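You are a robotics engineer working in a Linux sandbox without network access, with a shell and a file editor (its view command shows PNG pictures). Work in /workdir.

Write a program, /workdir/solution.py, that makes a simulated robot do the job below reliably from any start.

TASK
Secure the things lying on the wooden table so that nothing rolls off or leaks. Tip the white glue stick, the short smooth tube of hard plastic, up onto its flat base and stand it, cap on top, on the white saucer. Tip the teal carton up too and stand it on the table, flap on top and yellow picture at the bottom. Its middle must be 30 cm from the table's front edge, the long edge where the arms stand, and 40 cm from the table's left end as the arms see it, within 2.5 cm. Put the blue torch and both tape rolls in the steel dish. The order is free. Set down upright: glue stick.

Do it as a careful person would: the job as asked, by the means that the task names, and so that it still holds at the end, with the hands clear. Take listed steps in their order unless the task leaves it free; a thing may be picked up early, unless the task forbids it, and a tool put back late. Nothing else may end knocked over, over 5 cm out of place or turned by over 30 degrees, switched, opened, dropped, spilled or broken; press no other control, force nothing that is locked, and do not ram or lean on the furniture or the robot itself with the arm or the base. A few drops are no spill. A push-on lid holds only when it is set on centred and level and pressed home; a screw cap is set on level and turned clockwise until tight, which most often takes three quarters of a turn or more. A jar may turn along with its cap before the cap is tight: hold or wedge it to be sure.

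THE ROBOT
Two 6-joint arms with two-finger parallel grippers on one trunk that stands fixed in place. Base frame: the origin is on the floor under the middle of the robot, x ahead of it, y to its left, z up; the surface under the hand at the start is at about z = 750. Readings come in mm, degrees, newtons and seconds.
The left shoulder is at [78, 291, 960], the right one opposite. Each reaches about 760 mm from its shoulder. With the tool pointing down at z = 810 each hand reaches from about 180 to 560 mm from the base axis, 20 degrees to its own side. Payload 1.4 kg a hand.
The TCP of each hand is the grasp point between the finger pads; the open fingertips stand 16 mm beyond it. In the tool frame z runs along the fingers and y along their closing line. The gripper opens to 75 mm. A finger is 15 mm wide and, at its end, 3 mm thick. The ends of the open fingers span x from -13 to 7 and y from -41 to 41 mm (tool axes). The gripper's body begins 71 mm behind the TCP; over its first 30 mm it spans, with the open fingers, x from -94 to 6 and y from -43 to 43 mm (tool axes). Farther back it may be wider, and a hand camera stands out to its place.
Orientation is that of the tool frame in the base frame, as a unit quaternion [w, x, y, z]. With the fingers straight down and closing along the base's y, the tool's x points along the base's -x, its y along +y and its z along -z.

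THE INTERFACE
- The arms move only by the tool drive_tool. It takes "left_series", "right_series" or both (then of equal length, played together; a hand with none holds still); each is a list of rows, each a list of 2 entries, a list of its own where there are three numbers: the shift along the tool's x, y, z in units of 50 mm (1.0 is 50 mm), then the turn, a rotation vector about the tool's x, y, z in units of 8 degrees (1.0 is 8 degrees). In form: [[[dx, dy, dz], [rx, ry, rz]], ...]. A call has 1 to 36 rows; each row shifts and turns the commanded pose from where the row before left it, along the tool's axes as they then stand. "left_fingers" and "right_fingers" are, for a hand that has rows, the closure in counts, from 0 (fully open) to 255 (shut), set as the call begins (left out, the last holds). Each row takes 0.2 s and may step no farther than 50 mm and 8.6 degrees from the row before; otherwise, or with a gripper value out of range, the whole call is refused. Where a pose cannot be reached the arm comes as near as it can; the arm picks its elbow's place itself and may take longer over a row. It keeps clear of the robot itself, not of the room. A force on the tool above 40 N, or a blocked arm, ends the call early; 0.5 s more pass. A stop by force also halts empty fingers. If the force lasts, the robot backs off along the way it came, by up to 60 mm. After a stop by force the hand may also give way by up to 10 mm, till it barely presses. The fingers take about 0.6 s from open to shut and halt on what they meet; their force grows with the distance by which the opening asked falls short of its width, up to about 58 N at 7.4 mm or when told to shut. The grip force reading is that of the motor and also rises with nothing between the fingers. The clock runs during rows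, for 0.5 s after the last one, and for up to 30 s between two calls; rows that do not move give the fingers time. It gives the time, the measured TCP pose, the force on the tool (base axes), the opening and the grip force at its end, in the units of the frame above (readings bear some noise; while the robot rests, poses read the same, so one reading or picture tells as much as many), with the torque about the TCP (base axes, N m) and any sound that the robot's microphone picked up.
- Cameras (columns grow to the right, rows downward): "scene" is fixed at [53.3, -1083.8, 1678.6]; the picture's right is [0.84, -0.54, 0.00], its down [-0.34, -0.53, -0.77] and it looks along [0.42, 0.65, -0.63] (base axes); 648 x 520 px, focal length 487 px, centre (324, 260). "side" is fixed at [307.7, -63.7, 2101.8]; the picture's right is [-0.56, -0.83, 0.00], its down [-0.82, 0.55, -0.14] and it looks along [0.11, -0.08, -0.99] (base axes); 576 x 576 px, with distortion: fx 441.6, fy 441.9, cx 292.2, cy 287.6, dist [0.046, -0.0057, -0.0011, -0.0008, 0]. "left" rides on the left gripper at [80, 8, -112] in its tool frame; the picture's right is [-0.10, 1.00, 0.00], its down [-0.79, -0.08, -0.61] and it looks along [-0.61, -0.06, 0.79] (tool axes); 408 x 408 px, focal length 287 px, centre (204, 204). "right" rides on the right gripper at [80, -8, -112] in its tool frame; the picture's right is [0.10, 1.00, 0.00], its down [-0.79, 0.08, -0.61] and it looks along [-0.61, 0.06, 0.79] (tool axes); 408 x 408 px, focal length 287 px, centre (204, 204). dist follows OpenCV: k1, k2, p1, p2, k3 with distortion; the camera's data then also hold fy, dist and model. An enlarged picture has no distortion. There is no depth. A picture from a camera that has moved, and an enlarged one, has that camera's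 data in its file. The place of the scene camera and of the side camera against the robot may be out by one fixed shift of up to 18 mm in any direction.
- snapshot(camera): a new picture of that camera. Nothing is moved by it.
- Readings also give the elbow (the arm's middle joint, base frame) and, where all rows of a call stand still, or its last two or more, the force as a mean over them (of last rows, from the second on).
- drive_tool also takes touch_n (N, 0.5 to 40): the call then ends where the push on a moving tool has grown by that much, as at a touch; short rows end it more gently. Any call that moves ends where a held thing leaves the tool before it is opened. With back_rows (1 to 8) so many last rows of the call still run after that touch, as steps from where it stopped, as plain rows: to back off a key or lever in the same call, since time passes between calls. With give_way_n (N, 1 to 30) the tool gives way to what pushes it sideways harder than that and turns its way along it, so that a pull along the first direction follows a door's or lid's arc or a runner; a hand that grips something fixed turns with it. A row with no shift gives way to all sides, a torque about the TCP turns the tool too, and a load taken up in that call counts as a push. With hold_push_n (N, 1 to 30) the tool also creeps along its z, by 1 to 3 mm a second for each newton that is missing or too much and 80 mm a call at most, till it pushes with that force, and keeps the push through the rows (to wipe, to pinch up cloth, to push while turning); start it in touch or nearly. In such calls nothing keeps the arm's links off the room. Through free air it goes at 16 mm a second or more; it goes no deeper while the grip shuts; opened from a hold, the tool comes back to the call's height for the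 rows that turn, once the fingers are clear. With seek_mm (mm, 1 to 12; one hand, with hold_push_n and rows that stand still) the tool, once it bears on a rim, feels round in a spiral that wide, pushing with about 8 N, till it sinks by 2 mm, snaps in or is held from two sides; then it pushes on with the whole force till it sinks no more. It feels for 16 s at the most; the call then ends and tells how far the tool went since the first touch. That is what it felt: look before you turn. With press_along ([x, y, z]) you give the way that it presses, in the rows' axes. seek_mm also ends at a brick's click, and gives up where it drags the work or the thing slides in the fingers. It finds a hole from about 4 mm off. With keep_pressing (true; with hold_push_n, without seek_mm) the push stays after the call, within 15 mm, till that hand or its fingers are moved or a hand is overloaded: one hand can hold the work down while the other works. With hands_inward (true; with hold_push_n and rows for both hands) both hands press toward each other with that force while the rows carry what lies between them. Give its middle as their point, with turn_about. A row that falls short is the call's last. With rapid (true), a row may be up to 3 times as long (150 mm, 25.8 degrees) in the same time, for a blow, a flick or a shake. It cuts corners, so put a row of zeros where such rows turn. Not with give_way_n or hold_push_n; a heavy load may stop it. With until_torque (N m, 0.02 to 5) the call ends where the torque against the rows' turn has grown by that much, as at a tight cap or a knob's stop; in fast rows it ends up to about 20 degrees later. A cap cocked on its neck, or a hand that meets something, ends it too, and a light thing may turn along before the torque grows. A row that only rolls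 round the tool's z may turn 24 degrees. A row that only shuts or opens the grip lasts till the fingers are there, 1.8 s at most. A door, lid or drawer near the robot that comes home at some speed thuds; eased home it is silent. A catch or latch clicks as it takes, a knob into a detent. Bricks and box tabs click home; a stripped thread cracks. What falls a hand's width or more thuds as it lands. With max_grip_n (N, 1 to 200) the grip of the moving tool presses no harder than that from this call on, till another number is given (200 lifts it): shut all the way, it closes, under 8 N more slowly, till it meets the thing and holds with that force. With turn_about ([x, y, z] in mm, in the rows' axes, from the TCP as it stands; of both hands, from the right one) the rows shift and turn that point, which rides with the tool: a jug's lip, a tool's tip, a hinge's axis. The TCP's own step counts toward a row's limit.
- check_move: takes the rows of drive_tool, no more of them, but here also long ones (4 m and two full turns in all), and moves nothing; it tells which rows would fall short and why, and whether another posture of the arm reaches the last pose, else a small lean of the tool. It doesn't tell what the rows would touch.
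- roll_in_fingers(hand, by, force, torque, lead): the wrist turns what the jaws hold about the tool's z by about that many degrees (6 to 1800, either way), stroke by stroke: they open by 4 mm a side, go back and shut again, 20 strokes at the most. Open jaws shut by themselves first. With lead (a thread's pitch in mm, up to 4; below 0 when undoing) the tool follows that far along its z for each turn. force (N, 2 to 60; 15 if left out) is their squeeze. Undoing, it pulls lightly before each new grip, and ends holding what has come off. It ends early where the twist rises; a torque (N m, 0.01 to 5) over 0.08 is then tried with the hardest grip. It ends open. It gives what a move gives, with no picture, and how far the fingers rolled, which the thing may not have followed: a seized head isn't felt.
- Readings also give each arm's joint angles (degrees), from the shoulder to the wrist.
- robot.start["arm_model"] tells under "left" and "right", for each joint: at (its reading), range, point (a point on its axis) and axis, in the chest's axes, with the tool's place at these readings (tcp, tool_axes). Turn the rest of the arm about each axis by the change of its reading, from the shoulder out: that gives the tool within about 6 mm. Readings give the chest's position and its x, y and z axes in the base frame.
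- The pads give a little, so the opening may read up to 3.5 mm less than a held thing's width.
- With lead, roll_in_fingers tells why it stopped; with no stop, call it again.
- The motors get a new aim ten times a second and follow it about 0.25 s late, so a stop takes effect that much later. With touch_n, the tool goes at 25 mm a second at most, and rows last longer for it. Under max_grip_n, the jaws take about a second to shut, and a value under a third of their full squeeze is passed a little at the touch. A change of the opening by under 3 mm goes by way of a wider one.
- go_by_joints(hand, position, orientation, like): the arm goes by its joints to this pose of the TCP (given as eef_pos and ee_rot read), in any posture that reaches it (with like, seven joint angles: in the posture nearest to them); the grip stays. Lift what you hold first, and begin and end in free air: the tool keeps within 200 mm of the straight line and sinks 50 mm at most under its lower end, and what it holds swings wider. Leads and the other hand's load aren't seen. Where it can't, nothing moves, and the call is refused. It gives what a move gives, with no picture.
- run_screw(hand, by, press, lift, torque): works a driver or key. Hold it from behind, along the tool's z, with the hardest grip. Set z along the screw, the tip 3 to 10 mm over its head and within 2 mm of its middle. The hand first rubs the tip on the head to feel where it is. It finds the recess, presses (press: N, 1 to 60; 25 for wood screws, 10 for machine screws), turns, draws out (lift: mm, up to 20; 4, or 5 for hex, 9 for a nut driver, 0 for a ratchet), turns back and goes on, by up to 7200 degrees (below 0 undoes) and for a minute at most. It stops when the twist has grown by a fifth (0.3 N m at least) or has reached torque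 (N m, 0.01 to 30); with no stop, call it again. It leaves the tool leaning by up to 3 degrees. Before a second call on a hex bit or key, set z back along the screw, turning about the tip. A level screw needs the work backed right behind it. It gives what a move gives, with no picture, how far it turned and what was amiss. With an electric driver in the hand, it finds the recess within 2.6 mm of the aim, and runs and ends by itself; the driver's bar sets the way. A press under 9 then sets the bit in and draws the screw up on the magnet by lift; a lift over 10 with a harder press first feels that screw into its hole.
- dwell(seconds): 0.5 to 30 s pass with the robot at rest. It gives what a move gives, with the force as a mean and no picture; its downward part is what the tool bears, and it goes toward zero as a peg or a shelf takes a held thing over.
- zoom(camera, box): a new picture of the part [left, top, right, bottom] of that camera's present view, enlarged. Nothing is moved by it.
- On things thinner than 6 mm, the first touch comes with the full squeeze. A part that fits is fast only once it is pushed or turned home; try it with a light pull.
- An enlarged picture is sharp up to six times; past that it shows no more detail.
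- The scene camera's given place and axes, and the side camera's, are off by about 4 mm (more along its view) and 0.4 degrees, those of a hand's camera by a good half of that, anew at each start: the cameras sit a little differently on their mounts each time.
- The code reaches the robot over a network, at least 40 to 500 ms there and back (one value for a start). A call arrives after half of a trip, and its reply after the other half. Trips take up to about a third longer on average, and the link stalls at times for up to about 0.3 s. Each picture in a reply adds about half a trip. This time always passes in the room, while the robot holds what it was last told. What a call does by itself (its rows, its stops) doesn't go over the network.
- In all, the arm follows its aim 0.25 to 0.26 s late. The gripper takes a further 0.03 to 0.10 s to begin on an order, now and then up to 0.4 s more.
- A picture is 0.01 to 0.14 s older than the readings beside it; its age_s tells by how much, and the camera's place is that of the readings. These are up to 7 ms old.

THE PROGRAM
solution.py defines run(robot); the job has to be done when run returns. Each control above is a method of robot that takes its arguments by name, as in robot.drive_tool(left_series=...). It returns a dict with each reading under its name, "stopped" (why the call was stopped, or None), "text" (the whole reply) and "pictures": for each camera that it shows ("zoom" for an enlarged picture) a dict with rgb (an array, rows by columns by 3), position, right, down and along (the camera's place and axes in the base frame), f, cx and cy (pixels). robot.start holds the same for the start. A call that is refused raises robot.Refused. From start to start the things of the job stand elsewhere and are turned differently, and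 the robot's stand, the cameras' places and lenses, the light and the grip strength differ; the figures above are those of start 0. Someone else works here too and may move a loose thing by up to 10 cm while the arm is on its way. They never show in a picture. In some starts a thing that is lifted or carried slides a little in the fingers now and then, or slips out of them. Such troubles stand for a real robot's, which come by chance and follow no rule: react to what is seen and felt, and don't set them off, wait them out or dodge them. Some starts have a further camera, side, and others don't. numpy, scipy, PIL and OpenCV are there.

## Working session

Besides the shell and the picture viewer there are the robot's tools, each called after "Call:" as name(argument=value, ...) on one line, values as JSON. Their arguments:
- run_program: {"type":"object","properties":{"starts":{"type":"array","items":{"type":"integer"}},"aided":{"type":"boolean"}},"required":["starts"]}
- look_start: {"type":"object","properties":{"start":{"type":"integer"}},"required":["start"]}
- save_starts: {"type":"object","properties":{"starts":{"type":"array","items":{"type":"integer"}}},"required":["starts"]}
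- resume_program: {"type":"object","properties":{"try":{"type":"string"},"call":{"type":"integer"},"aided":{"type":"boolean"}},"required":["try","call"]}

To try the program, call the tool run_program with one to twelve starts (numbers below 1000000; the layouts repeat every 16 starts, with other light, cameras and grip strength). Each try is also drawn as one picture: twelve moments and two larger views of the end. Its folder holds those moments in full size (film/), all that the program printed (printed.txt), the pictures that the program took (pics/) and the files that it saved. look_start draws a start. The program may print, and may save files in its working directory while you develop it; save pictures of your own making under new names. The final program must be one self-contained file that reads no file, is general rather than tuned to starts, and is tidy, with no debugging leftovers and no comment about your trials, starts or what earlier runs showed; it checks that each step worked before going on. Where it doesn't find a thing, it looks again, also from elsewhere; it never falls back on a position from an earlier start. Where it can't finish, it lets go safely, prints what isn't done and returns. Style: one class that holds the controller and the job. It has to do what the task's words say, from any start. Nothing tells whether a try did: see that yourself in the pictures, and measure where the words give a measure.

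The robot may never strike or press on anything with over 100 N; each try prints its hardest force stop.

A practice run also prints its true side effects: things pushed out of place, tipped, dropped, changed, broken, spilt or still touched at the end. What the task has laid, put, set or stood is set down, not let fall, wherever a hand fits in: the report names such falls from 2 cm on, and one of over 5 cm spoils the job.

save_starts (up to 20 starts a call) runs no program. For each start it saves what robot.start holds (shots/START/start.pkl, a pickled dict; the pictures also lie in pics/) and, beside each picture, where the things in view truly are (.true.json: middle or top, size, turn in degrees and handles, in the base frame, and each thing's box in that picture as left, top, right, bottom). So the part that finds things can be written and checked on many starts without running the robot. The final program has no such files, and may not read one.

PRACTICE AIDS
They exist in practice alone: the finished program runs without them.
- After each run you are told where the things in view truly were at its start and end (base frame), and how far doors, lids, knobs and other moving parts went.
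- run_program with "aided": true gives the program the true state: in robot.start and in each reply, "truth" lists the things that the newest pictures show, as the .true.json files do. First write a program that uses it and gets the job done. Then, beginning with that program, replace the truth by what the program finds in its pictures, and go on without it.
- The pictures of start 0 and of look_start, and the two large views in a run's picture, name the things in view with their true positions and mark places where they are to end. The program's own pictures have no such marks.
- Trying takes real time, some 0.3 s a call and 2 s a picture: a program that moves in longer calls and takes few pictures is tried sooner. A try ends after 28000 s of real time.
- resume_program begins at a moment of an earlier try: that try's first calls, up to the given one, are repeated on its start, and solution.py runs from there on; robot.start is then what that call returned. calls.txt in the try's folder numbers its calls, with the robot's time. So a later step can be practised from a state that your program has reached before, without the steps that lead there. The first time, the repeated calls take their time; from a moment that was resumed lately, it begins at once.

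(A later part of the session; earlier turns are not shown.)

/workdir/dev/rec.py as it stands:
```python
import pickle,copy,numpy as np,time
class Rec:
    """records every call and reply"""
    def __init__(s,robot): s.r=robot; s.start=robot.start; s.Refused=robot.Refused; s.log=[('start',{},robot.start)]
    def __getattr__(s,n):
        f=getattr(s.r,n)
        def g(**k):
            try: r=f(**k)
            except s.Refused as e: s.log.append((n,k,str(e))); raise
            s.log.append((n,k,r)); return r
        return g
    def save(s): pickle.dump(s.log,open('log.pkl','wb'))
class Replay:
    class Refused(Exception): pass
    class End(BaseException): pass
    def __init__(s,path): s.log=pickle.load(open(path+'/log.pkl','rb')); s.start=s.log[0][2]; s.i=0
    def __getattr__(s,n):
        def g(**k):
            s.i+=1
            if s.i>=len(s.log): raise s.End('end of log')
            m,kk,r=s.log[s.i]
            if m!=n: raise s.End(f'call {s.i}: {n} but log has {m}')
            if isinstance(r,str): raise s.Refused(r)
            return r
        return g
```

```bash
cd /workdir/dev; cat src/00_head.py src/10_geo.py src/20_motion.py
```

```text
"""Stand up the glue stick and the carton, and put the torch and the tape rolls in the dish.

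The arms and the scene camera are first calibrated against each other on the grain of the table.
Then each thing is found by its outline, moved along a planned route, and looked at again.
Lengths are in mm and angles in degrees.  A pose is a 4 x 4 matrix in the base frame.
"""
from contextlib import suppress
from itertools import product
from types import SimpleNamespace

import cv2
import numpy as np
from scipy.optimize import least_squares
from scipy.spatial.transform import Rotation

X, Y, Z = np.eye(3)
BALL = np.array([step / np.linalg.norm(step) for step in product((-1, 0, 1), repeat=3) if any(step)])
TABLE, TABLE_THICKNESS = 750.0, 14.0
CARTON_FROM_FRONT, CARTON_FROM_LEFT = 300.0, 400.0

# The arms: link lengths, each hand camera's place and axes in the tool frame, and the joints' friction.
SIDES = {"left": 1, "right": -1}
SHOULDER = np.array([60.0, 300.0, 960.0])
UPPER_ARM, FOREARM, ELBOW_KINK = 264.0, 252.24, 13.76
WRIST, HAND, HAND_OFFSET = 74.0, 166.3, 44.0
CAMERA_AT, CAMERA_RIGHT, CAMERA_ALONG = (79.6, 7.7, -111.3), (-0.0974, 0.9952, 0.0), (-0.6091, -0.0596, 0.7909)
FINGERTIPS = np.array([[6.3, -39, 16], [6.3, 39, 16]])
OPENING = 75.0
FRICTION = np.array([0.2, 0.6, 0.35, 0.28, 0.33, 0.28])
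STAND_FRONT, STAND_TOP, SHOULDER_RADIUS = 159.0, 854.0, 57.0
PARKED = np.array([-100.0, -25.0, 80.0, 80.0, 90.0, 0.0])
READY = np.array([-10.0, -5.0, 100.0, 80.0, 90.0, 0.0])

# A finger's flaring shape from its tip to its root: z, the least x and the thickness, in the tool frame.
FINGER = ((16, -6, 3), (8, -13, 4), (0, -20, 6), (-10, -27, 10), (-20, -36, 14), (-31, -47, 18), (-41, -60, 22),
          (-47, -75, 24), (-52, -92, 28))

# An arm's errors are the zeros of its joints, and a shift and a turn each of its shoulder and of its camera.
USUAL_ERRORS = np.array([0, 0.75, 0, 0, 0, 0] + [0, 0, 0, 0, -1.1, 0] + [0] * 6)
ERRORS_SPREAD = np.array([1, 1, 1, 4, 4, 4] + [15, 15, 15, 0.3, 0.4, 0.1] + [2.5] * 3 + [0.25] * 3)

# Where the left hand looks from to calibrate itself (x, y, z, lean, heading); the right one mirrors it.
LOOKOUTS = ((380, 200, 930, 0, 0), (450, 240, 910, 0, -85), (400, 70, 910, 0, 35),
            (510, 60, 920, 28, -45), (500, 130, 910, 18, 55), (370, 150, 900, -12, -25))

# The part of the table's plane that is mapped: least x, least y, depth, width.
MAP = (150.0, -560.0, 660, 1040)

# The gaps that are told apart between the hand and a thing, and how high a thing is lifted.
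GAPS, LIFT = (1, 4, 8, 14), 52.0

# The most moves to try in all, and the most for one thing that only prepare another move.
MOST_MOVES, MOST_DETOURS = 22, 4

# The least match with a picture for a thing to count as seen, and as surely seen.
SEEN, SURE = 0.5, 0.72

# The things, each with its z along its axis, towards the cap, flap or head.
#   rings: z and the two half widths of the outer shape; power: 2 for a round section, more for a square one
#   hollow: half widths and height over the table, from the rim in to the floor
#   colours: what its outline is filled with, the telling one first; bands: from z, to z, colour, least share
#   rests: turn about z, tilt of z from the vertical and height of the middle, for each way it can rest
#   repeat: the turn about z after which it is gripped the same; grips: where along z
#   lowest: the fingertips' least height over what it rests on; squeeze: in N
#   yellow: the z below which it looks like the wood; least: the match that a new find needs
SHAPES = {
    "glue stick": dict(rings=[(-40.8, 10, 10), (40.8, 10, 10)], colours=("pale", "grey"),
                       bands=[(-38, 38, "pale", 0.8)],
                       rests=[(0, 90, 10), (0, 0, 40.8)], repeat=15, grips=(6, -2), lowest=2, squeeze=20, least=0.77),
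    "carton": dict(rings=[(-71, 29, 21), (71, 29, 21)], power=60, colours=("teal", "grey", "cool"),
                   bands=[(48, 68, "teal", 0.6), (18, 45, "cool", 0.6), (-40, -15, "cool", 0.5),
                          (71.01, 72, "teal", 0.4), (-72, -71.01, "unteal", 0.7)],
                   rests=[(90, 90, 21), (0, 90, 29), (0, 0, 71), (0, 180, 71)], repeat=90, grips=(0, 14, 30),
                   lowest=5, squeeze=25, yellow=-42, least=0.7),
    "torch": dict(rings=[(-65, 14, 14), (20, 15, 15), (35, 18, 18), (65, 18, 18)], colours=("blue", "teal", "dark"),
                  bands=[(15, 60, "blue", 0.6), (-48, -18, "dark", 0.7)],
                  rests=[(0, 88, 17)], repeat=90, grips=(-19, -26), lowest=7, squeeze=30, least=0.58),
    "tape roll": dict(rings=[(-12.5, 16.5, 16.5), (-10, 17.7, 17.7), (10, 17.7, 17.7), (12.5, 16.5, 16.5)],
                      colours=("pink", "pale"),
                      bands=[(-11, 11, "pink", 0.85), (12.6, 13, "grey", 0.7), (-13, -12.6, "grey", 0.7)],
                      rests=[(0, 0, 12.5), (0, 90, 18)], repeat=15, grips=(0,), lowest=11, squeeze=15, least=0.65),
    "dish": dict(rings=[(35, 92, 54.5), (38, 91, 53.5)], power=2.3, colours=("grey", "blue", "pink"),
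                 bands=[(38.01, 39, "unwood", 0.9)], rests=[(0, 0, 0)], least=0.65,
                 hollow=[(92, 54.5, 39), (85, 49.5, 38), (73, 44.5, 4)]),
    "saucer": dict(rings=[(15.5, 60, 60), (17.5, 60, 60)], colours=("pale",), bands=[(17.51, 18, "pale", 0.9)],
                   rests=[(0, 0, 0)], least=0.7, hollow=[(60, 60, 18), (44, 44, 14), (34, 34, 5)]),
}

# The corners of a box round the torch's switch, which the fingers keep off.
SWITCH = np.array(list(product((-22, 22), (-12, 12), (-8, 14))))


class TableJob:
    """The controller of both arms and the job that they do."""

    class Trouble(Exception):
        """A step didn't work."""

    class Thing:
        """One of the things of the job: its shape, where it was last seen, and what has been tried with it."""

        def __init__(self, name, power=2, hollow=None, yellow=-np.inf, **shape):
            vars(self).update(shape, name=name, power=power, hollow=hollow, yellow=yellow)
            self.pose = self.lost_at = None
            self.held, self.detours, self.hunts = False, 0, 0
            self.failed_grips, self.failed_goals = [], []

        def lose(self, where):
            self.pose, self.lost_at, self.held = None, where, False

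    def __init__(self, robot):
        self.robot = robot
        self.reading = robot.start
        ranges = np.delete(robot.start["arm_model"]["left"]["range"], 2, axis=0)
        self.low, self.high = ranges.T
        self.aim = {side: self.read_pose(side) for side in SIDES}
        self.bias = {side: np.zeros(6) for side in SIDES}
        self.errors = {side: USUAL_ERRORS for side in SIDES}
        self.fingertips = {side: [] for side in SIDES}
        self.sights = []
        self.camera_error = np.zeros(6)
        self.wood = {}
        self.overview = self.grain = self.corner = self.clutter = None
        self.things = [self.model(name) for name in ("dish", "saucer", "carton", "torch", "glue stick",
                                                     "tape roll", "tape roll")]
        self.dish, self.saucer, self.carton, self.torch, self.stick, *self.rolls = self.things

    # ---------------------------------------------------------------- geometry

    @staticmethod
    def pose(at=(0, 0, 0), turn=(0, 0, 0), axes=None):
        """Poses from places and either rotation vectors or matrices of axes."""
        if axes is None:
            turn = np.radians(turn)
            axes = Rotation.from_rotvec(turn.reshape(-1, 3)).as_matrix().reshape(turn.shape + (3,))
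        at = np.asarray(at, float)
        out = np.zeros(np.broadcast_shapes(at.shape[:-1], axes.shape[:-2]) + (4, 4))
        out[..., :3, :3], out[..., :3, 3], out[..., 3, 3] = axes, at, 1
        return out

    @staticmethod
    def carry(pose, points):
        return points @ np.swapaxes(pose[..., :3, :3], -1, -2) + pose[..., None, :3, 3]

    @staticmethod
    def turn_of(pose):
        return np.degrees(Rotation.from_matrix(pose[..., :3, :3]).as_rotvec())

    def nudge(self, pose, step):
        """The pose shifted by step[:3] and turned about its own origin by step[3:], in base axes."""
        return self.pose(pose[:3, 3] + step[..., :3], axes=self.pose(turn=step[..., 3:])[..., :3, :3] @ pose[:3, :3])

    # ---------------------------------------------------------------- the arms' model

    def forward(self, side, joints):
        """The tool's pose at these joint angles, and the middles of the shoulder, the elbow and the wrist's motors."""
        sign = SIDES[side]
        pan, lift, bend, pitch, swing, roll = np.moveaxis(np.radians(joints), -1, 0)[..., None]
        out = np.cos(pan) * X - sign * np.sin(pan) * Y
        across = np.cross(Z, out)
        upper, fore, down = (np.sin(a) * out + np.cos(a) * Z
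                             for a in (lift, lift + bend - np.radians(ELBOW_KINK), lift + bend + pitch))
        shoulder = SHOULDER * [1, sign, 1] + 20 * out
        elbow = shoulder + UPPER_ARM * upper
        wrist = elbow + FOREARM * fore
        centre = wrist + WRIST * down
        z = np.sin(swing) * down - sign * np.cos(swing) * across
        inward = np.cross(across, down)
        x = np.cos(roll) * inward - sign * np.sin(roll) * np.cross(z, inward)
        tool = self.pose(centre + HAND * z + HAND_OFFSET * x, axes=np.stack([x, np.cross(z, x), z], -1))
        return tool, np.stack([shoulder, elbow, wrist, centre, centre - 65 * inward], -2)

    def inverse(self, side, tool):
        """The joint angles for a pose of the tool, and by how much the arm is longer than needed."""
        sign = SIDES[side]
        x, z = tool[..., :3, 0], tool[..., :3, 2]
        centre = tool[..., :3, 3] - HAND * z - HAND_OFFSET * x - SHOULDER * [1, sign, 1]
        pan = np.arctan2(centre[..., 1], centre[..., 0])
        out = np.cos(pan)[..., None] * X + np.sin(pan)[..., None] * Y
        across = np.cross(Z, out)
        pitch = np.arctan2((z * out).sum(-1), z[..., 2])
        ahead = np.hypot(centre[..., 0], centre[..., 1]) - 20 - WRIST * np.sin(pitch)
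        above = centre[..., 2] - WRIST * np.cos(pitch)
        span = np.hypot(ahead, above)
        lift = np.arctan2(ahead, above) - np.arccos(np.clip(
            (UPPER_ARM ** 2 + span ** 2 - FOREARM ** 2) / (2 * UPPER_ARM * span), -1, 1))
        bend = np.radians(ELBOW_KINK) + np.arccos(np.clip(
            (span ** 2 - UPPER_ARM ** 2 - FOREARM ** 2) / (2 * UPPER_ARM * FOREARM), -1, 1))
        inward = np.cos(pitch)[..., None] * out - np.sin(pitch)[..., None] * Z
        swing = np.arccos(np.clip(-sign * (z * across).sum(-1), -1, 1))
        roll = -sign * np.arctan2((x * np.cross(z, inward)).sum(-1), (x * inward).sum(-1))
        pitch = (pitch - lift - bend + np.pi) % (2 * np.pi) - np.pi
        joints = np.degrees(np.stack([-sign * pan, lift, bend, pitch, swing, roll], -1))
        return joints, UPPER_ARM + FOREARM - span

    @staticmethod
    def sag(joints):
        """How far the wrist's joints give under the hand's weight."""
        slope, swing = np.radians(joints[..., 1:4].sum(-1, keepdims=True)), np.radians(joints[..., 4:5])
        return ((0.77 + 0.39 * np.sin(swing)) * np.sin(slope) * np.eye(6)[3]
                - 0.39 * np.cos(swing) * np.cos(slope) * np.eye(6)[4])

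    def base(self, side, errors):
        """The shift and turn that take the arm from where it is built to be to where it is."""
        shoulder = SHOULDER * [1, SIDES[side], 1]
        return self.pose(shoulder + errors[6:9], errors[9:12]) @ self.pose(-shoulder)

    def tool_at(self, side, joints, errors=None):
        """Where the tool truly is when the joints read so."""
        errors = self.errors[side] if errors is None else errors
        return self.base(side, errors) @ self.forward(side, joints + errors[:6] + self.sag(joints))[0]

    def links(self, side, joints):
        """Where the shoulder, the elbow and the wrist's motors truly are when the joints read so."""
        errors = self.errors[side]
        return self.carry(self.base(side, errors), self.forward(side, joints + errors[:6])[1])

    def joints_for(self, side, tool):
        """What the joints read when the tool truly is there, and their least distance from any limit."""
        errors = self.errors[side]
        joints, spare = self.inverse(side, np.linalg.inv(self.base(side, errors)) @ tool)
        read = joints - errors[:6] - self.sag(joints - errors[:6])
        room = np.minimum(np.minimum(joints, read) - self.low, self.high - np.maximum(joints, read)).min(-1)
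        return read, np.minimum(room, spare / 2)

    def mount(self, side, errors=None):
        """The hand camera's pose in the tool frame."""
        errors = self.errors[side] if errors is None else errors
        mirror = np.array([1, SIDES[side], 1])
        right, along = CAMERA_RIGHT * mirror * SIDES[side], CAMERA_ALONG * mirror
        return self.nudge(self.camera_pose(CAMERA_AT * mirror, right, along), errors[12:])

    def camera_pose(self, position, right, along):
        u, _, v = np.linalg.svd(np.stack([right, np.cross(along, right), along], 1))
        return self.pose(position, axes=u @ v)

    def read_pose(self, side):
        axes = Rotation.from_quat(np.roll(self.reading[side + "_ee_rot"], -1)).as_matrix()
        return self.pose(self.reading[side + "_eef_pos"], axes=axes)

    def joints(self, side):
        return self.inverse(side, self.read_pose(side))[0]

    def tool(self, side):
        return self.tool_at(side, self.joints(side))

    # ---------------------------------------------------------------- motion

    def ask(self, control, **arguments):
        """Call one of the robot's controls; a refusal is a trouble like any other."""
        try:
            return control(**arguments)
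        except self.robot.Refused as refusal:
            raise self.Trouble(f"a call was refused: {refusal}") from None

    def send(self, side, poses, **options):
        """Command one row for each of these poses."""
        steps = np.linalg.inv(np.concatenate([self.aim[side][None], poses[:-1]])) @ poses
        rows = np.stack([steps[:, :3, 3] / 50, self.turn_of(steps) / 8], 1).tolist()
        self.reading = self.ask(self.robot.drive_tool, **{side + "_series": rows}, **options)
        self.aim[side] = poses[-1]
        if self.reading["stopped"] or "out of reach" in self.reading["text"]:
            self.aim[side], self.bias[side] = self.read_pose(side), np.zeros(6)
            raise self.Trouble(f"the {side} arm stopped: {self.reading['stopped'] or 'out of reach'}")

    def follow(self, side, corners, stride=32.0):
        """Go through these joint angles at an even pace, leading each joint by its friction."""
        corners = np.vstack([self.joints(side), corners])
        share = np.linspace(0, len(corners) - 1, 30 * len(corners))
        fine = np.stack([np.interp(share, np.arange(len(corners)), column) for column in corners.T], 1)
        poses = self.forward(side, fine)[0]
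        steps = np.linalg.inv(poses[:-1]) @ poses[1:]
        cost = np.maximum(np.linalg.norm(steps[:, :3, 3], axis=1) / stride,
                          np.linalg.norm(self.turn_of(steps), axis=1) / min(5.5, stride / 4))
        cost = np.r_[0, np.cumsum(cost + 1e-9)]
        count = int(cost[-1]) + 3
        pace = np.minimum(1, np.minimum(np.arange(1, count + 1), np.arange(count, 0, -1)) / 2)
        marks = np.cumsum(pace) / pace.sum() * cost[-1]
        path = np.stack([np.interp(marks, cost, column) for column in fine.T], 1)
        way = np.clip(np.diff(path, axis=0, prepend=corners[:1]) / (0.12 * pace / min(pace.sum(), 4))[:, None], -1, 1)
        path = path + self.bias[side] + FRICTION * way
        gap = self.inverse(side, self.aim[side])[0] - path[0]
        lead_in = path[0] + gap * np.linspace(1, 0, int(abs(gap).sum() / 4) + 2)[1:-1, None]
        poses = self.forward(side, np.clip(np.vstack([lead_in, path]), self.low + 0.2, self.high - 0.2))[0]
        for first in range(0, len(poses), 36):
            self.send(side, poses[first:first + 36])

    def straight(self, side, target):
        """Take the tool along a straight line to a pose."""
        start = self.tool(side)
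        step = np.r_[(target - start)[:3, 3], self.turn_of(target @ np.linalg.inv(start))]
        self.follow(side, self.joints_for(side, self.nudge(start, np.linspace(0, step, 7)[1:]))[0], 14)

    def settle(self, side, target, tolerance=2.0):
        """Work off what friction and load have left between the tool and its target; returns what remains."""
        wanted, miss = self.joints_for(side, target)[0], np.inf
        for attempt in range(5):
            tool = self.tool(side)
            before, miss = miss, np.linalg.norm((target - tool)[:3, 3])
            skew = np.linalg.norm(self.turn_of(target @ np.linalg.inv(tool)))
            if miss > max(12, 0.85 * before) or np.linalg.norm(self.reading[side + "_ft_force"]) > 26:
                raise self.Trouble(f"something is in the way of the {side} arm")
            if attempt == 4 or max(miss, 1.5 * skew) < tolerance:
                return miss
            self.bias[side] = np.clip(self.bias[side] + 0.6 * (wanted - self.joints(side)), -2, 2)
            self.follow(side, wanted)

    def close_in(self, side, target, way, start, end):
        """Settle at a gap before a pose, then close in step by step to another gap, or until the hand is held up.

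        Returns the gap that is left then, or None if nothing was in the way.
        """
        def go(gap):
            self.straight(side, self.pose(gap * way) @ target)
            return way @ (self.tool(side) - target)[:3, 3]

        go(start)
        self.settle(side, self.pose(start * way) @ target)
        asked, left, stall = start, way @ (self.tool(side) - target)[:3, 3], 0
        while left > end + 2 and asked > end - 20:
            # The steps get shorter as the pose comes near, the more so if it is to be passed.
            step = 4 if stall else np.clip(0.5 * left if end else min(0.45 * left + 5, left), 4, 15)
            asked -= step
            before, left = left, go(asked)
            stall = 0 if before - left > 0.6 * step else stall + step - (before - left)
            # Friction holds the hand up too for a while, so the farther from the pose, the clearer the sign has to be.
            if stall > (5 if way @ self.reading[side + "_ft_force"] > 6.5 else np.interp(left, (3, 8), (4.5, 11))):
                return left
        return None

    def set_fingers(self, side, opening, squeeze=200):
        """Open or shut the fingers with the arm at rest."""
        if min(opening, self.reading[side + "_width"] + 2) < OPENING:
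            counts = int(round(255 * (1 - min(opening / OPENING, 1))))
            self.send(side, np.array([self.aim[side]] * 3), **{side + "_fingers": counts}, max_grip_n=squeeze)

    def jump(self, side, joints):
        """Go by the joints through free air; this also makes the commanded pose known exactly."""
        target = self.forward(side, joints)[0]
        with suppress(self.robot.Refused):
            self.reading = self.robot.go_by_joints(
                hand=side, position=target[:3, 3].tolist(), like=np.insert(joints, 2, 0).tolist(),
                orientation=np.roll(Rotation.from_matrix(target[:3, :3]).as_quat(), 1).tolist())
            self.aim[side], self.bias[side] = self.read_pose(side) if self.reading["stopped"] else target, np.zeros(6)

    def travel(self, side, joints, heights, load=None):
        """Go to these joint angles on the lowest arch that keeps the arm and its load clear."""
        if self.joints(side)[0] < READY[0] - 45:
            self.follow(side, READY)
        start, share = self.joints(side), np.linspace(0, 1, 33)[1:, None]
        arch = np.sqrt(np.abs(np.sin(np.pi * share)))
        points = self.hand_points(self.reading[side + "_width"])
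        points = points if load is None else np.r_[points, load]
        ways = []
        for rise, draw_in in product((0, 3, 6, 9, 13, 18, 25, 35), (0, 0.7)):
            path = start + (joints - start) * share ** 2 * (3 - 2 * share) + rise * arch * [0, -1, draw_in, 0, 0, 0]
            path = np.clip(path, self.low + 1.5, self.high - 1.5)
            room = self.room(side, path[:-1], points, heights, sink=10 * arch[:-1])
            ways.append((room.min() + 0.2 * room.mean() - 0.02 * rise, room.min(), path))
        _, room, path = max(ways, key=lambda way: way[0])
        if room < min(self.room(side, start[None], points, heights)[0] - 4, -1):
            raise self.Trouble(f"the {side} arm finds no clear way")
        self.follow(side, path, 32 if load is None else 24)

    def park(self, side):
        """Take an arm up and out of the scene camera's view."""
        if abs(self.joints(side) - PARKED).max() > 5:
            self.travel(side, READY, self.heights())
            self.jump(side, READY)
            self.follow(side, PARKED)
```

```bash
cd /workdir/dev; cat src/60_plan.py; cat dbg.py
```

```text
    # ---------------------------------------------------------------- planning

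    @staticmethod
    def finger_points(opening, way):
        """Points on the edges of one finger."""
        return np.array([(x, way * (opening / 2 + y), z)
                         for z, back, thickness in FINGER for x in (back, 7) for y in (0, thickness)])

    def hand_points(self, opening):
        """Points on the fingers, their slides, the gripper's body and the camera, in the tool frame."""
        slides = product((-90, -64, -16), np.outer([-1, 1], [opening / 2, opening / 2 + 28]).ravel(), [-58])
        body = product((-94, -69, -44, -19, 6), (-43, -22, 0, 22, 43), [-69])
        neck = [(-76, 0, -120), (-44, -32, -120), (-44, 32, -120), (20, 0, -113), (50, 0, -113)]
        camera = product((77, 99), (-19, 19), (-109, -131))
        return np.vstack([*(self.finger_points(opening, way) for way in (-1, 1)), *slides, *body, *neck, *camera])

    def heights(self, without=None):
        """The height of everything on the table, widened by each of the gaps."""
        top = cv2.resize(self.clutter, MAP[:1:-1], interpolation=cv2.INTER_NEAREST)
        for thing in self.things:
            if thing.pose is None or thing is without:
                continue
            # Between each two rings, a round back is built up in three steps.
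            rings = self.carry(thing.pose, thing.corners).reshape(-1, 32, 3)
            rings = rings[:, rings[0, :, 2].argsort()]
            slabs = [(pair[:, low:].reshape(-1, 3), pair[:, high, 2].max())
                     for pair in np.stack([rings[:-1], rings[1:]], 1) for low, high in ((0, 22), (22, 26), (26, 31))]
            if thing is self.torch:
                switch = self.carry(thing.pose, SWITCH)
                slabs.append((switch, switch[:, 2].max()))
            slabs.sort(key=lambda slab: slab[1])
            if thing.hollow:
                rings = np.vstack([np.linspace(*pair, 9) for pair in zip(thing.hollow, thing.hollow[1:])])
                section = np.c_[self.ring(thing.power), np.zeros(32)]
                slabs = [(self.carry(thing.pose, section * ring), TABLE + ring[2]) for ring in rings]
            layer = np.zeros_like(top)
            for points, height in slabs:
                cv2.fillConvexPoly(layer, cv2.convexHull(np.int32(np.round(points[:, 1::-1] - MAP[1::-1]))), height)
            top = np.maximum(top, layer)
        layers = []
        for step in np.diff(GAPS, prepend=0):
            top = cv2.dilate(top, cv2.getStructuringElement(cv2.MORPH_ELLIPSE, (2 * step + 1,) * 2))
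            layers.append(top)
        return cv2.merge(layers)

    def gaps(self, heights, points):
        """How far points are from the things on the table, as far as the gaps tell it."""
        return np.minimum(np.float32(GAPS), points[..., 2:] - self.on_map(heights, points)).max(-1)

    def room(self, side, joints, points, heights, sink=0.0):
        """The least distance of these points of the hand, and of the wrist, from things, table and the robot's body."""
        def cloud(tool, links):
            wrist = links[:, 2:, None] + 42 * BALL[BALL[:, 2] <= 0]
            return np.float32(np.concatenate([self.carry(tool, points), wrist.reshape(len(joints), -1, 3)], 1))

        def off_body(at):
            shoulder = np.hypot(at[..., 0] - SHOULDER[0], at[..., 1] - SHOULDER[1] * SIDES[side]) - SHOULDER_RADIUS
            return np.minimum(np.maximum(at[..., 0] - STAND_FRONT, at[..., 2] - STAND_TOP),
                              np.maximum(shoulder, at[..., 2] - SHOULDER[2] - SHOULDER_RADIUS))

        world = cloud(self.tool_at(side, joints), self.links(side, joints))
        # The robot also keeps a margin from itself, and goes by its readings for that.
        body = np.minimum(off_body(world) - 6, off_body(cloud(*self.forward(side, joints))) - 10)
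        world[..., 2] -= sink
        # The fingertips may come close to the table, since that is how they reach round a thing.
        table = world[..., 2] - TABLE - 2
        table[:, :len(points)] += 10 * ((points[:, 2] > -30) & (abs(points[:, 0]) < 30))
        return np.min([self.gaps(heights, world), body, table], (0, 2))

    def fitness(self, side, tools, away, opening, heights, ample):
        """How well an arm can work at each pose and leave it along the way given: 1 is good, 0 is barely."""
        shape = tools.shape[:-2]
        stops = [self.joints_for(side, poses.reshape(-1, 4, 4)) for poses in (tools, self.pose(away) @ tools)]
        score = np.minimum((np.minimum(stops[0][1], stops[1][1]) - 2) / 7, 1.2)
        points = self.hand_points(opening)
        for joints, _ in stops:
            left = np.flatnonzero(score > 0)
            for part in np.array_split(left, len(left) // 4000 + 1) if len(left) else ():
                score[part] = np.minimum(score[part], self.room(side, joints[part], points, heights) / ample)
        return score.reshape(shape)

    def way_out(self, thing, poses, tools):
        """The hand comes to and leaves a low thing from above, and a tall one along the fingers."""
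        tall = np.ptp(self.carry(poses, thing.corners[::4])[..., 2], axis=-1) > 65
        return np.where(tall[..., None], -55 * tools[..., :3, 2], LIFT * Z)

    def grasps(self, thing):
        """Ways to grip the thing as it rests, in its own frame, with the width gripped and a liking for each."""
        spin, tilt, grip = np.array(list(product(np.arange(0, 360, thing.repeat), np.arange(-180, 180, 5),
                                                 range(len(thing.grips))))).T
        local = (self.pose(np.take(thing.grips, grip)[:, None] * Z, spin[:, None] * Z)
                 @ self.pose(turn=tilt[:, None] * X) @ self.pose(turn=-90 * Z))
        tools = thing.pose @ local
        lean = np.degrees(np.arccos(np.clip(-tools[:, 2, 2], -1, 1)))
        corners = self.carry(thing.pose, thing.corners)[:, 2]
        lowest = self.carry(tools, self.finger_points(0, 1))[..., 2].min(1)
        underside = np.maximum(corners.min(), tools[:, 2, 3] - thing.half.max())
        tools[:, 2, 3] += np.maximum(underside + thing.lowest - lowest, 0)
        local = np.linalg.inv(thing.pose) @ tools
        skin = self.carry(np.linalg.inv(local), thing.skin)
        behind = ((skin[..., 0] > -100) & (skin[..., 0] < 14) & (skin[..., 2] < -58)).any(1)
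        at_camera = np.linalg.norm(skin - [88, 0, -120], axis=-1).min(1) < 32
        steepest = 80 if np.ptp(corners) > 65 else 26 if thing in self.rolls else 46
        keep = (abs(tools[:, 2, 1]) < 0.06) & (lean < steepest) & ~behind & ~at_camera
        near = abs(thing.skin[:, 2] - thing.grips[0]) < 12
        widths = np.ptp(skin[:, near, 1], axis=1)
        return local[keep], widths[keep], (-0.08 * grip - 0.15 * (lean / 40) ** 2)[keep]

    def carton_goal(self):
        return self.carry(self.corner, np.array([[CARTON_FROM_FRONT, -CARTON_FROM_LEFT, 0]]))[0]

    def resting(self, thing):
        """The thing's pose with its place and heading taken out."""
        return min(thing.rests, key=lambda rest: abs(rest[2, :3] - thing.pose[2, :3]).sum())

    def aside(self, poses):
        """How far the torch keeps off the dish's middle line in these poses, at its head and its thinner tail."""
        slant, offset = np.moveaxis((np.linalg.inv(self.dish.pose) @ poses)[..., 1, 2:], -1, 0)
        head, tail = (abs(offset) + z * slant * np.sign(offset) for z in (35, -29))
        return np.minimum(head, tail + 3)

    def crowds(self, poses):
        """In which of these poses the torch leaves too little room for a roll that has yet to go in the dish."""
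        return (self.aside(poses) < 7.5) & (not all(map(self.is_done, self.rolls)))

    def goals(self, thing, heights):
        """Poses in which the thing may end, and what each is worth."""
        headings = self.pose(turn=np.arange(0, 360, 10)[:, None] * Z)
        if thing is self.carton or thing is self.stick:
            middle = self.carton_goal() if thing is self.carton else self.saucer.pose[:3, 3] + 5 * Z
            shifts = np.r_[[[0, 0, 0]], np.c_[9 * self.ring(2, 6), np.zeros(6)]]
            poses = (self.pose(middle + shifts + thing.length / 2 * Z)[:, None] @ headings).reshape(-1, 4, 4)
            free = self.gaps(heights, self.carry(poses, thing.skin) + 12 * Z).min(1)
            return poses, np.minimum(free / 8, 1.2) - 0.03 * np.linalg.norm(poses[:, :2, 3] - middle[:2], axis=1)
        # The torch lies along one side of the dish and the rolls along the other, a finger apart.
        if thing is self.torch:
            slots = np.array(list(product((-4, 0, 4), (-14, -12, -9, -5, 0, 5, 9, 12, 14), [0])))
            headings = self.pose(turn=np.array([-6, -3, 0, 3, 6, 174, 177, 180, 183, 186])[:, None] * Z)
        else:
            slots = np.array(list(product((-52, -42, -35, -29, -24, -18, 18, 24, 29, 35, 42, 52),
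                                          (-27, -24, -21, -17, -9, 0, 9, 17, 21, 24, 27), [0])))
            headings = headings[::2]
        poses = self.dish.pose @ self.pose(slots + 4 * Z)[:, None] @ headings @ self.resting(thing)
        if thing is self.torch:
            worth = 0.4 + 0.07 * self.aside(poses) - self.crowds(poses)
        else:
            worth = 1.3 - 0.025 * abs(abs(slots[:, [0]]) - 29) - 0.015 * abs(abs(slots[:, [1]]) - 23)
        others = [other for other in self.rolls if other is not thing and self.is_done(other)]
        if others and not self.is_done(self.torch):
            lane = (others[0].pose - self.dish.pose)[:3, 3] @ self.dish.pose[:3, 1]
            worth = worth - 0.5 * ((slots[:, [1]] * lane < 0) != (thing is self.torch))
        # A thing that grazes the dish's wall or a neighbour still slides into place.
        skin = self.carry(poses, thing.skin - 3 * thing.normals)
        skin[..., 2] -= 2.5
        rise, near = np.moveaxis(np.maximum(self.on_map(heights, skin)[..., :2] - skin[..., 2:], 0).max(2), -1, 0)
        poses[..., 2, 3] += np.maximum(rise - 12, 0)
        worth = worth - 0.035 * rise - 0.008 * near
        for failed in thing.failed_goals:
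            worth -= 0.4 * (np.linalg.norm((poses - failed)[..., :2, 3], axis=-1) < 15)
        best = np.argsort(-worth.max(1))[:10]
        return poses[best].reshape(-1, 4, 4), worth[best].ravel()

    def stopovers(self, thing, heights):
        """Free poses on the table where the thing can be laid down to be gripped anew."""
        spots = np.array(list(product(range(70, 400, 30), range(-690, -60, 30), [0])))
        headings = self.pose(turn=np.arange(0, 360, 15)[:, None] * Z)
        rest = thing.rests[0] if thing.pose[2, 2] < -0.9 else self.resting(thing)
        poses = (self.corner @ self.pose(spots)[:, None] @ headings @ rest).reshape(-1, 4, 4)
        skin = self.carry(poses, thing.skin[::3])
        skin[..., 2] = TABLE
        elsewhere = np.linalg.norm((poses - thing.pose)[:, :3, 3], axis=1) > 40
        return poses[elsewhere & (self.gaps(heights, skin).min(1) >= GAPS[-1]) & (self.on_table(skin).min(1) > 45)]

    def openings(self, width, in_dish=False):
        return min(width + (8 if in_dish else 20), OPENING)

    def vessel_for(self, thing):
        return self.saucer if thing is self.stick else self.dish if thing in (self.torch, *self.rolls) else None

    def plan(self, thing):
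        """The thing's next move: to its goal or, where no one grip serves well, to a stopover."""
        if thing.pose is None or (self.vessel_for(thing) or thing).pose is None:
            return None
        heights = self.heights(thing)
        grasps, widths, liking = self.grasps(thing)
        goals, worth = self.goals(thing, heights)
        if not len(grasps):
            return None

        def rate(side, poses, chosen, in_dish=False):
            tools = poses[:, None] @ grasps[chosen]
            return self.fitness(side, tools, self.way_out(thing, poses[:, None], tools),
                                self.openings(widths.max(), in_dish) - 2 * in_dish, heights, 4 if in_dish else 8)

        def best_of(values, count):
            return np.argsort(-values)[:max(1, min(count, (values > 0).sum()))]

        everything, moves, picks, ends = np.arange(len(grasps)), [], {}, {}
        for side in SIDES:
            picks[side] = rate(side, thing.pose[None], everything, self.inside(self.dish, thing.pose[:3, 3]))[0]
            for tried, failed in thing.failed_grips:
                change = abs(thing.pose @ grasps - failed)[:, :3] / [0.2, 0.2, 0.2, 20]
                picks[side] -= 0.35 * (tried == side) * (change.max((1, 2)) < 1)
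            ends[side] = np.minimum(rate(side, goals, everything, self.vessel_for(thing) is self.dish), 1.2)
            ends[side] = np.minimum(ends[side], worth[:, None]) + 0.1 * np.minimum(ends[side], worth[:, None].max())
            least = np.minimum(picks[side], ends[side])
            values = np.where(least > 0, least + liking + 0.1 * (picks[side] + worth[:, None]), -9)
            goal, grasp = np.unravel_index(values.argmax(), values.shape)
            moves.append((values.max(), side, grasp, goals[goal], True))
        if max(move[0] for move in moves) < 0.75 and thing.detours < MOST_DETOURS:
            spots = self.stopovers(thing, heights)
            onward = np.full(len(spots), -9.0)
            for side in SIDES:
                end = ends[side].max(0)
                chosen = best_of(np.where(end > 0, end + liking, 0), 20)
                least = np.minimum(rate(side, spots, chosen), end[chosen])
                onward = np.maximum(onward, np.where(least > 0, least + liking[chosen], -9).max(1))
            spots, onward = spots[onward > -9], onward[onward > -9]
            for side in SIDES if len(spots) else ():
                chosen = best_of(np.where(picks[side] > 0, picks[side] + liking, 0), 20)
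                least = np.minimum(rate(side, spots, chosen), picks[side][chosen])
                change = spots - thing.pose
                values = (np.minimum(np.where(least > 0, least + liking[chosen], -9), onward[:, None] + 0.2)
                          + (0.3 * onward - 0.0004 * np.linalg.norm(change[:, :3, 3], axis=1)
                             - 0.02 * np.linalg.norm(change[:, :3, :3], axis=(1, 2)))[:, None] - 0.6)
                spot, grasp = np.unravel_index(values.argmax(), values.shape)
                moves.append((values.max(), side, chosen[grasp], spots[spot], False))
        value, side, grasp, goal, final = max(moves, key=lambda move: move[0])
        if value < -3:
            return None
        return SimpleNamespace(thing=thing, side=side, grasp=grasps[grasp], width=widths[grasp], heights=heights,
                               origin=thing.pose, goal=goal, final=final, value=value)

    def is_done(self, thing):
        if thing.pose is None:
            return False
        middle, upright = thing.pose[:3, 3], thing.pose[2, 2] > 0.98
        if thing is self.carton:
            return upright and np.linalg.norm((middle - self.carton_goal())[:2]) < 18
        if thing is self.stick:
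            return upright and self.inside(self.saucer, middle, 35)
        return self.inside(self.dish, middle, 14)
from rec import Rec
from dbgcls import make_debug
def run(robot):
    import traceback
    R=Rec(robot); j=make_debug(TableJob,globals())(R)
    try: j.work()
    except Exception: print(traceback.format_exc()[-900:])
    finally: R.save(); j.finish()
```

```bash
cd /workdir/dev; cat src/50_things.py
```

```text
    # ---------------------------------------------------------------- finding things

    @staticmethod
    def ring(power, count=32):
        """Points round a section of half widths 1."""
        angles = np.linspace(0, 2 * np.pi, count, endpoint=False)
        points = np.c_[np.cos(angles), np.sin(angles)]
        return points / (abs(points) ** power).sum(1, keepdims=True) ** (1 / power)

    def model(self, name):
        """A thing that is not yet found, with the corners of its shape and points and normals on its skin."""
        thing = self.Thing(name, **SHAPES[name])
        rings, section = np.array(thing.rings, float), self.ring(thing.power)
        thing.length, thing.half = np.ptp(rings[:, 0]), rings[:, 1:].max(0)
        thing.corners = np.vstack([np.c_[section * ring[1:], np.full(32, ring[0])] for ring in rings])
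        section = section[::2]
        outward = np.sign(section) * abs(section) ** (thing.power - 1)
        outward = np.c_[outward / np.linalg.norm(outward, axis=1, keepdims=True), np.zeros(16)]
        skin = [(section * [np.interp(z, rings[:, 0], half) for half in rings.T[1:]], z, outward)
                for z in np.linspace(rings[0, 0], rings[-1, 0], int(thing.length / 11) + 3)]
        skin += [(section * ring[1:] * share, ring[0] + share * way / 5, np.tile(way * Z, (16, 1)))
                 for ring, way in ((rings[0], -1), (rings[-1], 1)) for share in (0.4, 0.86)]
        thing.skin = np.vstack([np.c_[across, np.full(16, z)] for across, z, _ in skin])
        thing.normals = np.vstack([normals for _, _, normals in skin])
        thing.rests = [self.pose(height * Z, tilt * Y) @ self.pose(turn=spin * Z) for spin, tilt, height in thing.rests]
        return thing

    def silhouette(self, shot, points):
        mask = np.zeros(shot.rgb.shape[:2], np.uint8)
        spots = np.clip(self.project(shot, points[(points - shot.pose[:3, 3]) @ shot.pose[:3, 2] > 10]), -5000, 5000)
        return cv2.fillConvexPoly(mask, cv2.convexHull(np.int32(spots)), 1) if len(spots) else mask

    def colours(self, shot):
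        """Masks of the picture's colours, judged against the wood so that the light doesn't matter."""
        if not hasattr(shot, "masks"):
            wood = shot.rgb[self.is_wood(shot.rgb)]
            if len(wood) > 3000 or shot.camera not in self.wood:
                self.wood[shot.camera] = np.median(wood, 0) if len(wood) else np.array([67, 64, 36])
            rgb = (cv2.GaussianBlur(shot.rgb, (0, 0), 0.7) + 0.5) / self.wood[shot.camera]
            light = rgb[..., 1]
            reddish, bluish = np.log(rgb[..., 0] / light), np.log(rgb[..., 2] / light)
            warmth = reddish + 0.22 * bluish
            seen = cv2.erode(np.uint8(shot.rgb.any(-1)), np.ones((3, 3))) > 0
            for part in getattr(shot, "hidden", ()):
                seen[cv2.dilate(self.silhouette(shot, part), np.ones((11, 11))) > 0] = False
            pink, blue = (warmth > 0.19) & (bluish > 0.05), (warmth < -0.16) & (bluish > 0.55 - 0.3 * reddish)
            teal = (warmth < -0.11) & (bluish > 0.14) & ~blue
            grey = (bluish > 0.35) & ~(pink | blue | teal)
            masks = dict(pink=pink, blue=blue, teal=teal, grey=grey, pale=grey & (light > 0.55),
                         dark=(bluish > 0.26) & (light < 0.75) & ~(pink | blue), cool=(reddish < -0.1) & ~grey,
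                         unwood=grey | pink | blue | teal, unteal=~teal, seen=seen)
            shot.masks = {name: np.uint8(mask & seen) for name, mask in masks.items()}
            shot.light = np.float32(np.log(light))
        return shot.masks

    def canvas(self, shot, thing, pose=None):
        """Layers of a picture: the thing's colours, the brightness, where it can show, and its telling colour."""
        masks = self.colours(shot)
        telling, seen = masks[thing.colours[0]], masks["seen"].copy()
        fill = np.max([masks[name] for name in thing.colours], 0)
        if pose is not None:
            for other in self.things:
                if other is thing or other.pose is None or other.hollow:
                    continue
                near, far = (np.linalg.norm((place - shot.pose)[:2, 3]) for place in (other.pose, pose))
                if other.held or near < far - 15:
                    seen[self.silhouette(shot, self.carry(other.pose, other.corners)) > 0] = 0
            if not thing.hollow and self.inside(self.dish, pose[:3, 3], 8):
                # The steel mirrors all but the telling colour, and the dish's wall hides the rest.
                fill = telling = cv2.morphologyEx(telling, cv2.MORPH_CLOSE, np.ones((9, 9)))
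                seen *= self.silhouette(shot, self.carry(self.dish.pose, self.dish.corners * [0.92, 0.9, 1]))
        return np.dstack([fill, shot.light, seen, telling])

    def outline(self, shot, thing, pose, count):
        """Points on the thing's outline as the camera sees it, and the outward direction at each."""
        corners = self.carry(pose, thing.corners)
        spots = self.project(shot, corners)
        order = cv2.convexHull(np.float32(spots), returnPoints=False)[:, 0]
        order = np.r_[order, order[0]]
        run = np.r_[0, np.cumsum(np.linalg.norm(np.diff(spots[order], axis=0), axis=1))]
        marks = (np.arange(count) + 0.5) / count * run[-1]
        index = np.searchsorted(run, marks) - 1
        first, edge = corners[order[index]], np.diff(corners[order], axis=0)[index]
        points = first + edge * ((marks - run[index]) / np.diff(run)[index])[:, None]
        outward = np.cross(edge, points - shot.pose[:3, 3])
        outward *= np.sign((outward * (points - corners.mean(0))).sum(1, keepdims=True))
        return points, outward / np.linalg.norm(outward, axis=1, keepdims=True)

    def matches(self, shot, canvas, thing, pose, shifts, gap, count=48):
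        """How well outline and colour bands match the picture, from 0 to 1, for the pose under each shift."""
        def under(image, points):
            return self.sample(image, self.project(shot, shifts[:, None] + points))

        points, outward = self.outline(shot, thing, pose, count)
        depth = gap * np.resize([1, 0.4], count)[:, None] * outward
        inner, outer = under(canvas, points - depth), under(canvas, points + depth)
        filled = np.maximum(inner[..., 0], (points - pose[:3, 3]) @ pose[:3, 2] < thing.yellow)
        edge = np.max([1 - outer[..., 0], inner[..., 3] - outer[..., 3],
                       0.5 * np.minimum(1, abs(inner[..., 1] - outer[..., 1]) / 0.3)], 0)
        match = (filled * edge * outer[..., 2]).sum(1) / np.maximum(outer[..., 2].sum(1), 0.45 * count)
        toward = (shot.pose[:3, 3] - pose[:3, 3]) @ pose[:3, :3]
        for low, high, colour, share in thing.bands:
            band = (thing.skin[:, 2] > low) & (thing.skin[:, 2] < high)
            facing = thing.normals[band] @ toward / np.linalg.norm(toward)
            if facing.max() < 0.04:
                continue
            points = self.carry(pose, thing.skin[band][facing >= 0.7 * facing.max()])
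            seen = under(canvas, points)[..., 2]
            found = (under(shot.masks[colour], points) * seen).sum(1)
            match *= 0.4 + 0.6 * np.minimum(1, (found + 1) / (share * seen.sum(1) + 1))
        return match

    def refine(self, shot, thing, pose):
        """The best match near a resting pose."""
        canvas = self.canvas(shot, thing, pose)
        grid = np.array(list(product(range(-3, 4), range(-3, 4), [0])))
        reach = np.linalg.norm(thing.corners @ pose[:2, :3].T, axis=1).max()
        turns = [0] if thing.power == 2 and abs(pose[2, 2]) > 0.95 else range(-3, 4)
        for step in (3, 1.5, 0.7):
            trials = np.outer(turns, Z) * np.degrees(step / reach)
            found = np.array([self.matches(shot, canvas, thing, self.nudge(pose, np.r_[0, 0, 0, turn]),
                                           grid * step, 1 + 1.2 * step, 96) for turn in trials])
            weights = np.exp((found - found.max()) / 0.012)
            pose = self.nudge(pose, np.r_[weights.sum(0) @ grid * step, weights.sum(1) @ trials] / weights.sum())
        return pose, self.matches(shot, canvas, thing, pose, np.zeros((1, 3)), 3.5, 96)[0]

    def seam(self, shot, pose):
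        """How clearly the seam of the glue stick's cap shows on the side of z; below zero if on the other."""
        toward = (shot.pose[:3, 3] - pose[:3, 3]) @ pose[:3, :3]
        around = np.arctan2(toward[1], toward[0]) + np.radians(np.arange(-40, 41, 10))
        along = np.arange(-24, 24.1, 0.25)
        points = 10 * np.c_[np.cos(around), np.sin(around), 0 * around][:, None] + along[:, None] * Z
        light = self.sample(np.log(shot.rgb.sum(-1) + 1), self.project(shot, self.carry(pose, points)))
        # The seam runs all round, unlike the print.
        dip = np.percentile(np.minimum(np.roll(light, 8, 1), np.roll(light, -8, 1)) - light, 25, axis=0)
        ahead, behind = (dip[abs(along - seam) < 4.5].max(initial=0) for seam in (14.8, -14.8))
        return ahead - behind

    def share_seen(self, shot, thing, pose):
        """How much of the thing's outline would show in the picture."""
        outline = self.outline(shot, thing, pose, 48)[0]
        return self.sample(self.canvas(shot, thing, pose), self.project(shot, outline))[:, 2].mean()

    def drift(self, thing, pose):
        """How far the thing's farthest corner would have to go to this pose."""
        return np.linalg.norm(self.carry(pose, thing.corners) - self.carry(thing.pose, thing.corners), axis=1).max()

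    def inside(self, vessel, points, margin=0.0):
        """Which points are over the dish or saucer, at least a margin in from its rim."""
        if vessel.pose is None:
            return np.zeros(points.shape[:-1], bool)
        local = (points - vessel.pose[:3, 3]) @ vessel.pose[:3, :2]
        return (abs(local / (vessel.half - margin)) ** vessel.power).sum(-1) < 1

    def on_saucer(self, thing, pose):
        return thing is self.stick and pose is not None and self.inside(self.saucer, pose[:3, 3])

    def floor(self, points):
        """The height of what a thing would rest on there."""
        return TABLE + sum(vessel.hollow[-1][2] * self.inside(vessel, points, 8) for vessel in (self.dish, self.saucer))

    def on_table(self, points):
        """How far points are in from the table's front edge and left end, whichever is less."""
        return (((points - self.corner[:3, 3]) @ self.corner[:3, :2]) * [1, -1]).min(-1)

    @staticmethod
    def map_places(pitch):
        """A grid of points on the mapped part of the table."""
        rows, columns = np.indices((int(MAP[2] / pitch), int(MAP[3] / pitch)))
        return np.stack([MAP[0] + pitch * rows, MAP[1] + pitch * columns, np.full(rows.shape, TABLE)], -1)

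    def search(self, shot, thing, allowed):
        """The best match of a thing that rests anywhere in the picture where it is allowed: pose and match."""
        canvas, size = self.canvas(shot, thing), max(thing.length, 2 * thing.half.max())
        pitch = np.clip(thing.half.min() / 2.5, 4, 9)
        places = self.map_places(pitch)
        shape = places.shape[:2]
        places[..., 2] = TABLE if thing.hollow else self.floor(places)
        free = (self.on_table(places) > -10) & allowed(places)
        best = (None, 0.0)
        for rest in thing.rests:
            middle = TABLE + self.carry(rest, thing.corners)[:, 2].mean()
            filled, _, _, telling = cv2.split(self.from_above(shot, canvas, MAP[:2], shape, pitch, middle))
            wide, narrow = int(size / 2 / pitch) | 1, int(2 * thing.half.min() / pitch) | 1
            seeds = places[free & (cv2.blur(telling, (wide, wide)) > 0.1) & (cv2.blur(filled, (narrow, narrow)) > 0.35)]
            cells = np.floor(seeds[:, :2] / (0.2 * np.linalg.norm(shot.pose[:3, 3] - seeds[:1]) + 30)) @ [1000, 1]
            upright = abs(rest[2, 2]) > 0.9
            span = 1 if upright and thing.power == 2 else 360 if len(thing.bands) > 1 and not upright else 180
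            found, tried = [], []
            for cell in np.unique(cells):
                group = seeds[cells == cell]
                for heading in np.arange(0, span, np.degrees(2.6 * pitch / size)):
                    pose = self.pose(group.mean(0), heading * Z) @ rest
                    fits = self.matches(shot, canvas, thing, pose, group - group.mean(0), 1.4 * pitch, 40)
                    found.append((fits.max(), self.pose(group[fits.argmax()], heading * Z) @ rest))
            for fit, pose in sorted(found, key=lambda item: -item[0]):
                if len(tried) < 4 and fit > 0.15 and all(abs(pose - other)[:3, 3].max() > 15
                                                         or abs(pose - other)[:3, :3].max() > 0.5 for other in tried):
                    tried.append(pose)
                    best = max(best, self.confirm(shot, thing, pose, new=True), key=lambda item: item[1])
        return best

    def confirm(self, shot, thing, pose, new=False):
        """Refine a resting thing's pose; a new find has to show well, and a new glue stick the seam of its cap."""
        pose, match = self.refine(shot, thing, pose)
        if new:
            match *= min(self.share_seen(shot, thing, pose) / 0.8, 1)
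        if thing is not self.stick:
            return pose, match
        seam = self.seam(shot, pose)
        if seam < (0 if new else -0.05):
            pose = pose @ self.pose(turn=180 * X)
        return pose, match * (min(0.4 + abs(seam) / 0.05, 1) if new else 1)

    def contrasts(self, views, pose, shifts, count=48):
        """How much of the glue stick's outline runs along steps in brightness in the views, under each shift."""
        steps = shown = 0
        for shot, canvas in views:
            points, outward = self.outline(shot, self.stick, pose, count)
            onward = np.cross(outward, points - shot.pose[:3, 3])
            onward /= np.linalg.norm(onward, axis=1, keepdims=True)
            inner, outer, behind, ahead = (self.sample(canvas, self.project(shot, shifts[:, None] + points + 2.5 * way))
                                           for way in (-outward, outward, -onward, onward))
            across, along = abs(inner - outer)[..., 1], abs(behind - ahead)[..., 1]
            seen = inner[..., 2] * outer[..., 2]
            steps = steps + (seen * inner[..., 0] * (across - along) / (across + along + 0.02)).sum(1)
            shown = shown + seen.sum(1)
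        return 2 * steps / np.maximum(shown, 1.6 * count)

    def search_saucer(self, shots):
        """The glue stick's best match, standing or lying on the saucer; white on white is told by its edges."""
        stick, middle = self.stick, self.saucer.pose[:3, 3]
        shifts = np.array([(x, y, 0) for x, y in product(range(-57, 58, 3), repeat=2) if np.hypot(x, y) < 58])
        radii, _, rises = np.array(self.saucer.hollow[::-1]).T
        trials = [(self.pose(middle + rises[0] * Z) @ stick.rests[1], shifts[np.linalg.norm(shifts, axis=1) < 26])]
        for heading in range(0, 180, 6):
            poses = self.pose(middle, heading * Z) @ self.pose(turn=np.arange(74, 107, 4)[:, None] * Y)
            axes = self.carry(poses, np.outer(np.linspace(-40, 40, 11), Z)) - middle
            under = np.interp(np.linalg.norm((shifts[:, None, None] + axes)[..., :2], axis=-1), radii, rises, right=0)
            rise = (under - axes[..., 2]).max(-1) + stick.half[0]
            # In each place it lies at the tilt that brings its middle lowest.
            trials += [(pose, (shifts + rise[:, [k]] * Z)[rise.argmin(1) == k]) for k, pose in enumerate(poses)]
        views = [(shot, self.canvas(shot, stick, trials[0][0])) for shot in shots]
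        best = (trials[0][0], 0.0)
        for pose, shifts in (trial for trial in trials if len(trial[1])):
            fits = self.contrasts(views, pose, shifts)
            best = max(best, (self.pose(shifts[fits.argmax()]) @ pose, fits.max()), key=lambda item: item[1])
        pose, match = best
        seam, lying = sum(self.seam(shot, pose) for shot in shots), pose[2, 2] < 0.9
        if seam < (0 if lying else -0.1):
            pose = pose @ self.pose(turn=180 * X)
        # The saucer's own ring looks much like a lying tube, but has no seam.
        return pose, match * (min(0.6 + abs(seam) / 0.1, 1) if lying else 1)

    def find_corner(self, shot):
        """The table top's front left corner, as a pose with x along the left end and y along the front edge."""
        masks = self.colours(shot)
        wood = self.from_above(shot, masks["seen"] - masks["unwood"], MAP[:2], MAP[2:]) > 0.5
        wood = cv2.morphologyEx(np.uint8(wood), cv2.MORPH_OPEN, np.ones((9, 9)))
        labels, sizes = cv2.connectedComponentsWithStats(wood)[1:3]
        top = labels == 1 + sizes[1:, cv2.CC_STAT_AREA].argmax()
        seen = self.from_above(shot, masks["seen"], MAP[:2], MAP[2:]) > 0.5
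        edges = []
        for axis, cells in enumerate((np.c_[top.argmax(0), np.arange(MAP[3])][top.any(0)],
                                      np.c_[np.arange(MAP[2]), MAP[3] - 1 - top[:, ::-1].argmax(1)][top.any(1)])):
            outward = np.array([(-1, 0), (0, 1)][axis])
            cells = cells[seen[tuple(np.clip(cells + 6 * outward, 0, np.array(MAP[2:]) - 1).T)]]
            if len(cells) < 100:
                raise self.Trouble("the table's edges aren't seen")
            points, eye = cells + MAP[:2] - 2 * outward, shot.pose[:3, 3]
            if (eye[:2] - np.median(points, 0)) @ outward > 0:
                # From this side the outline is the lower edge of the board.
                points = points + (points - eye[:2]) * TABLE_THICKNESS / (eye[2] - TABLE)
            edges.append(points)
        front, left = edges
        line = least_squares(lambda line: front[:, 0] - line[0] - line[1] * front[:, 1],
                             [np.median(front[:, 0]), 0], loss="cauchy").x
        frame = self.pose([line[0], 0, TABLE], -np.degrees(np.arctan(line[1])) * Z)
        self.corner = frame @ self.pose(np.median((left - frame[:2, 3]) @ frame[:2, 1]) * Y)

    def map_clutter(self, shot, lost):
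        """How high everything else on the table can be at most, from what it hides of the wood."""
        other = self.colours(shot)["unwood"].copy()
        for thing in self.things:
            if thing.pose is not None and thing not in lost:
                corners = self.carry(thing.pose, thing.corners)
                other[cv2.dilate(self.silhouette(shot, np.r_[corners, corners * [1, 1, 0] + TABLE * Z] if thing.hollow
                                                 else corners), np.ones((15, 15))) > 0] = 0
        places = self.map_places(2)
        shape = places.shape[:2]
        solid = np.uint8((self.on_table(places) > 6) & (self.from_above(shot, other, MAP[:2], shape, 2, TABLE) > 0.5))
        solid = cv2.morphologyEx(solid, cv2.MORPH_OPEN, np.ones((4, 4))) > 0
        self.clutter = np.zeros(shape, np.float32)
        for height in TABLE + np.arange(8, 160, 8):
            self.clutter[solid] = height
            solid &= self.from_above(shot, other, MAP[:2], shape, 2, height) > 0.5
```

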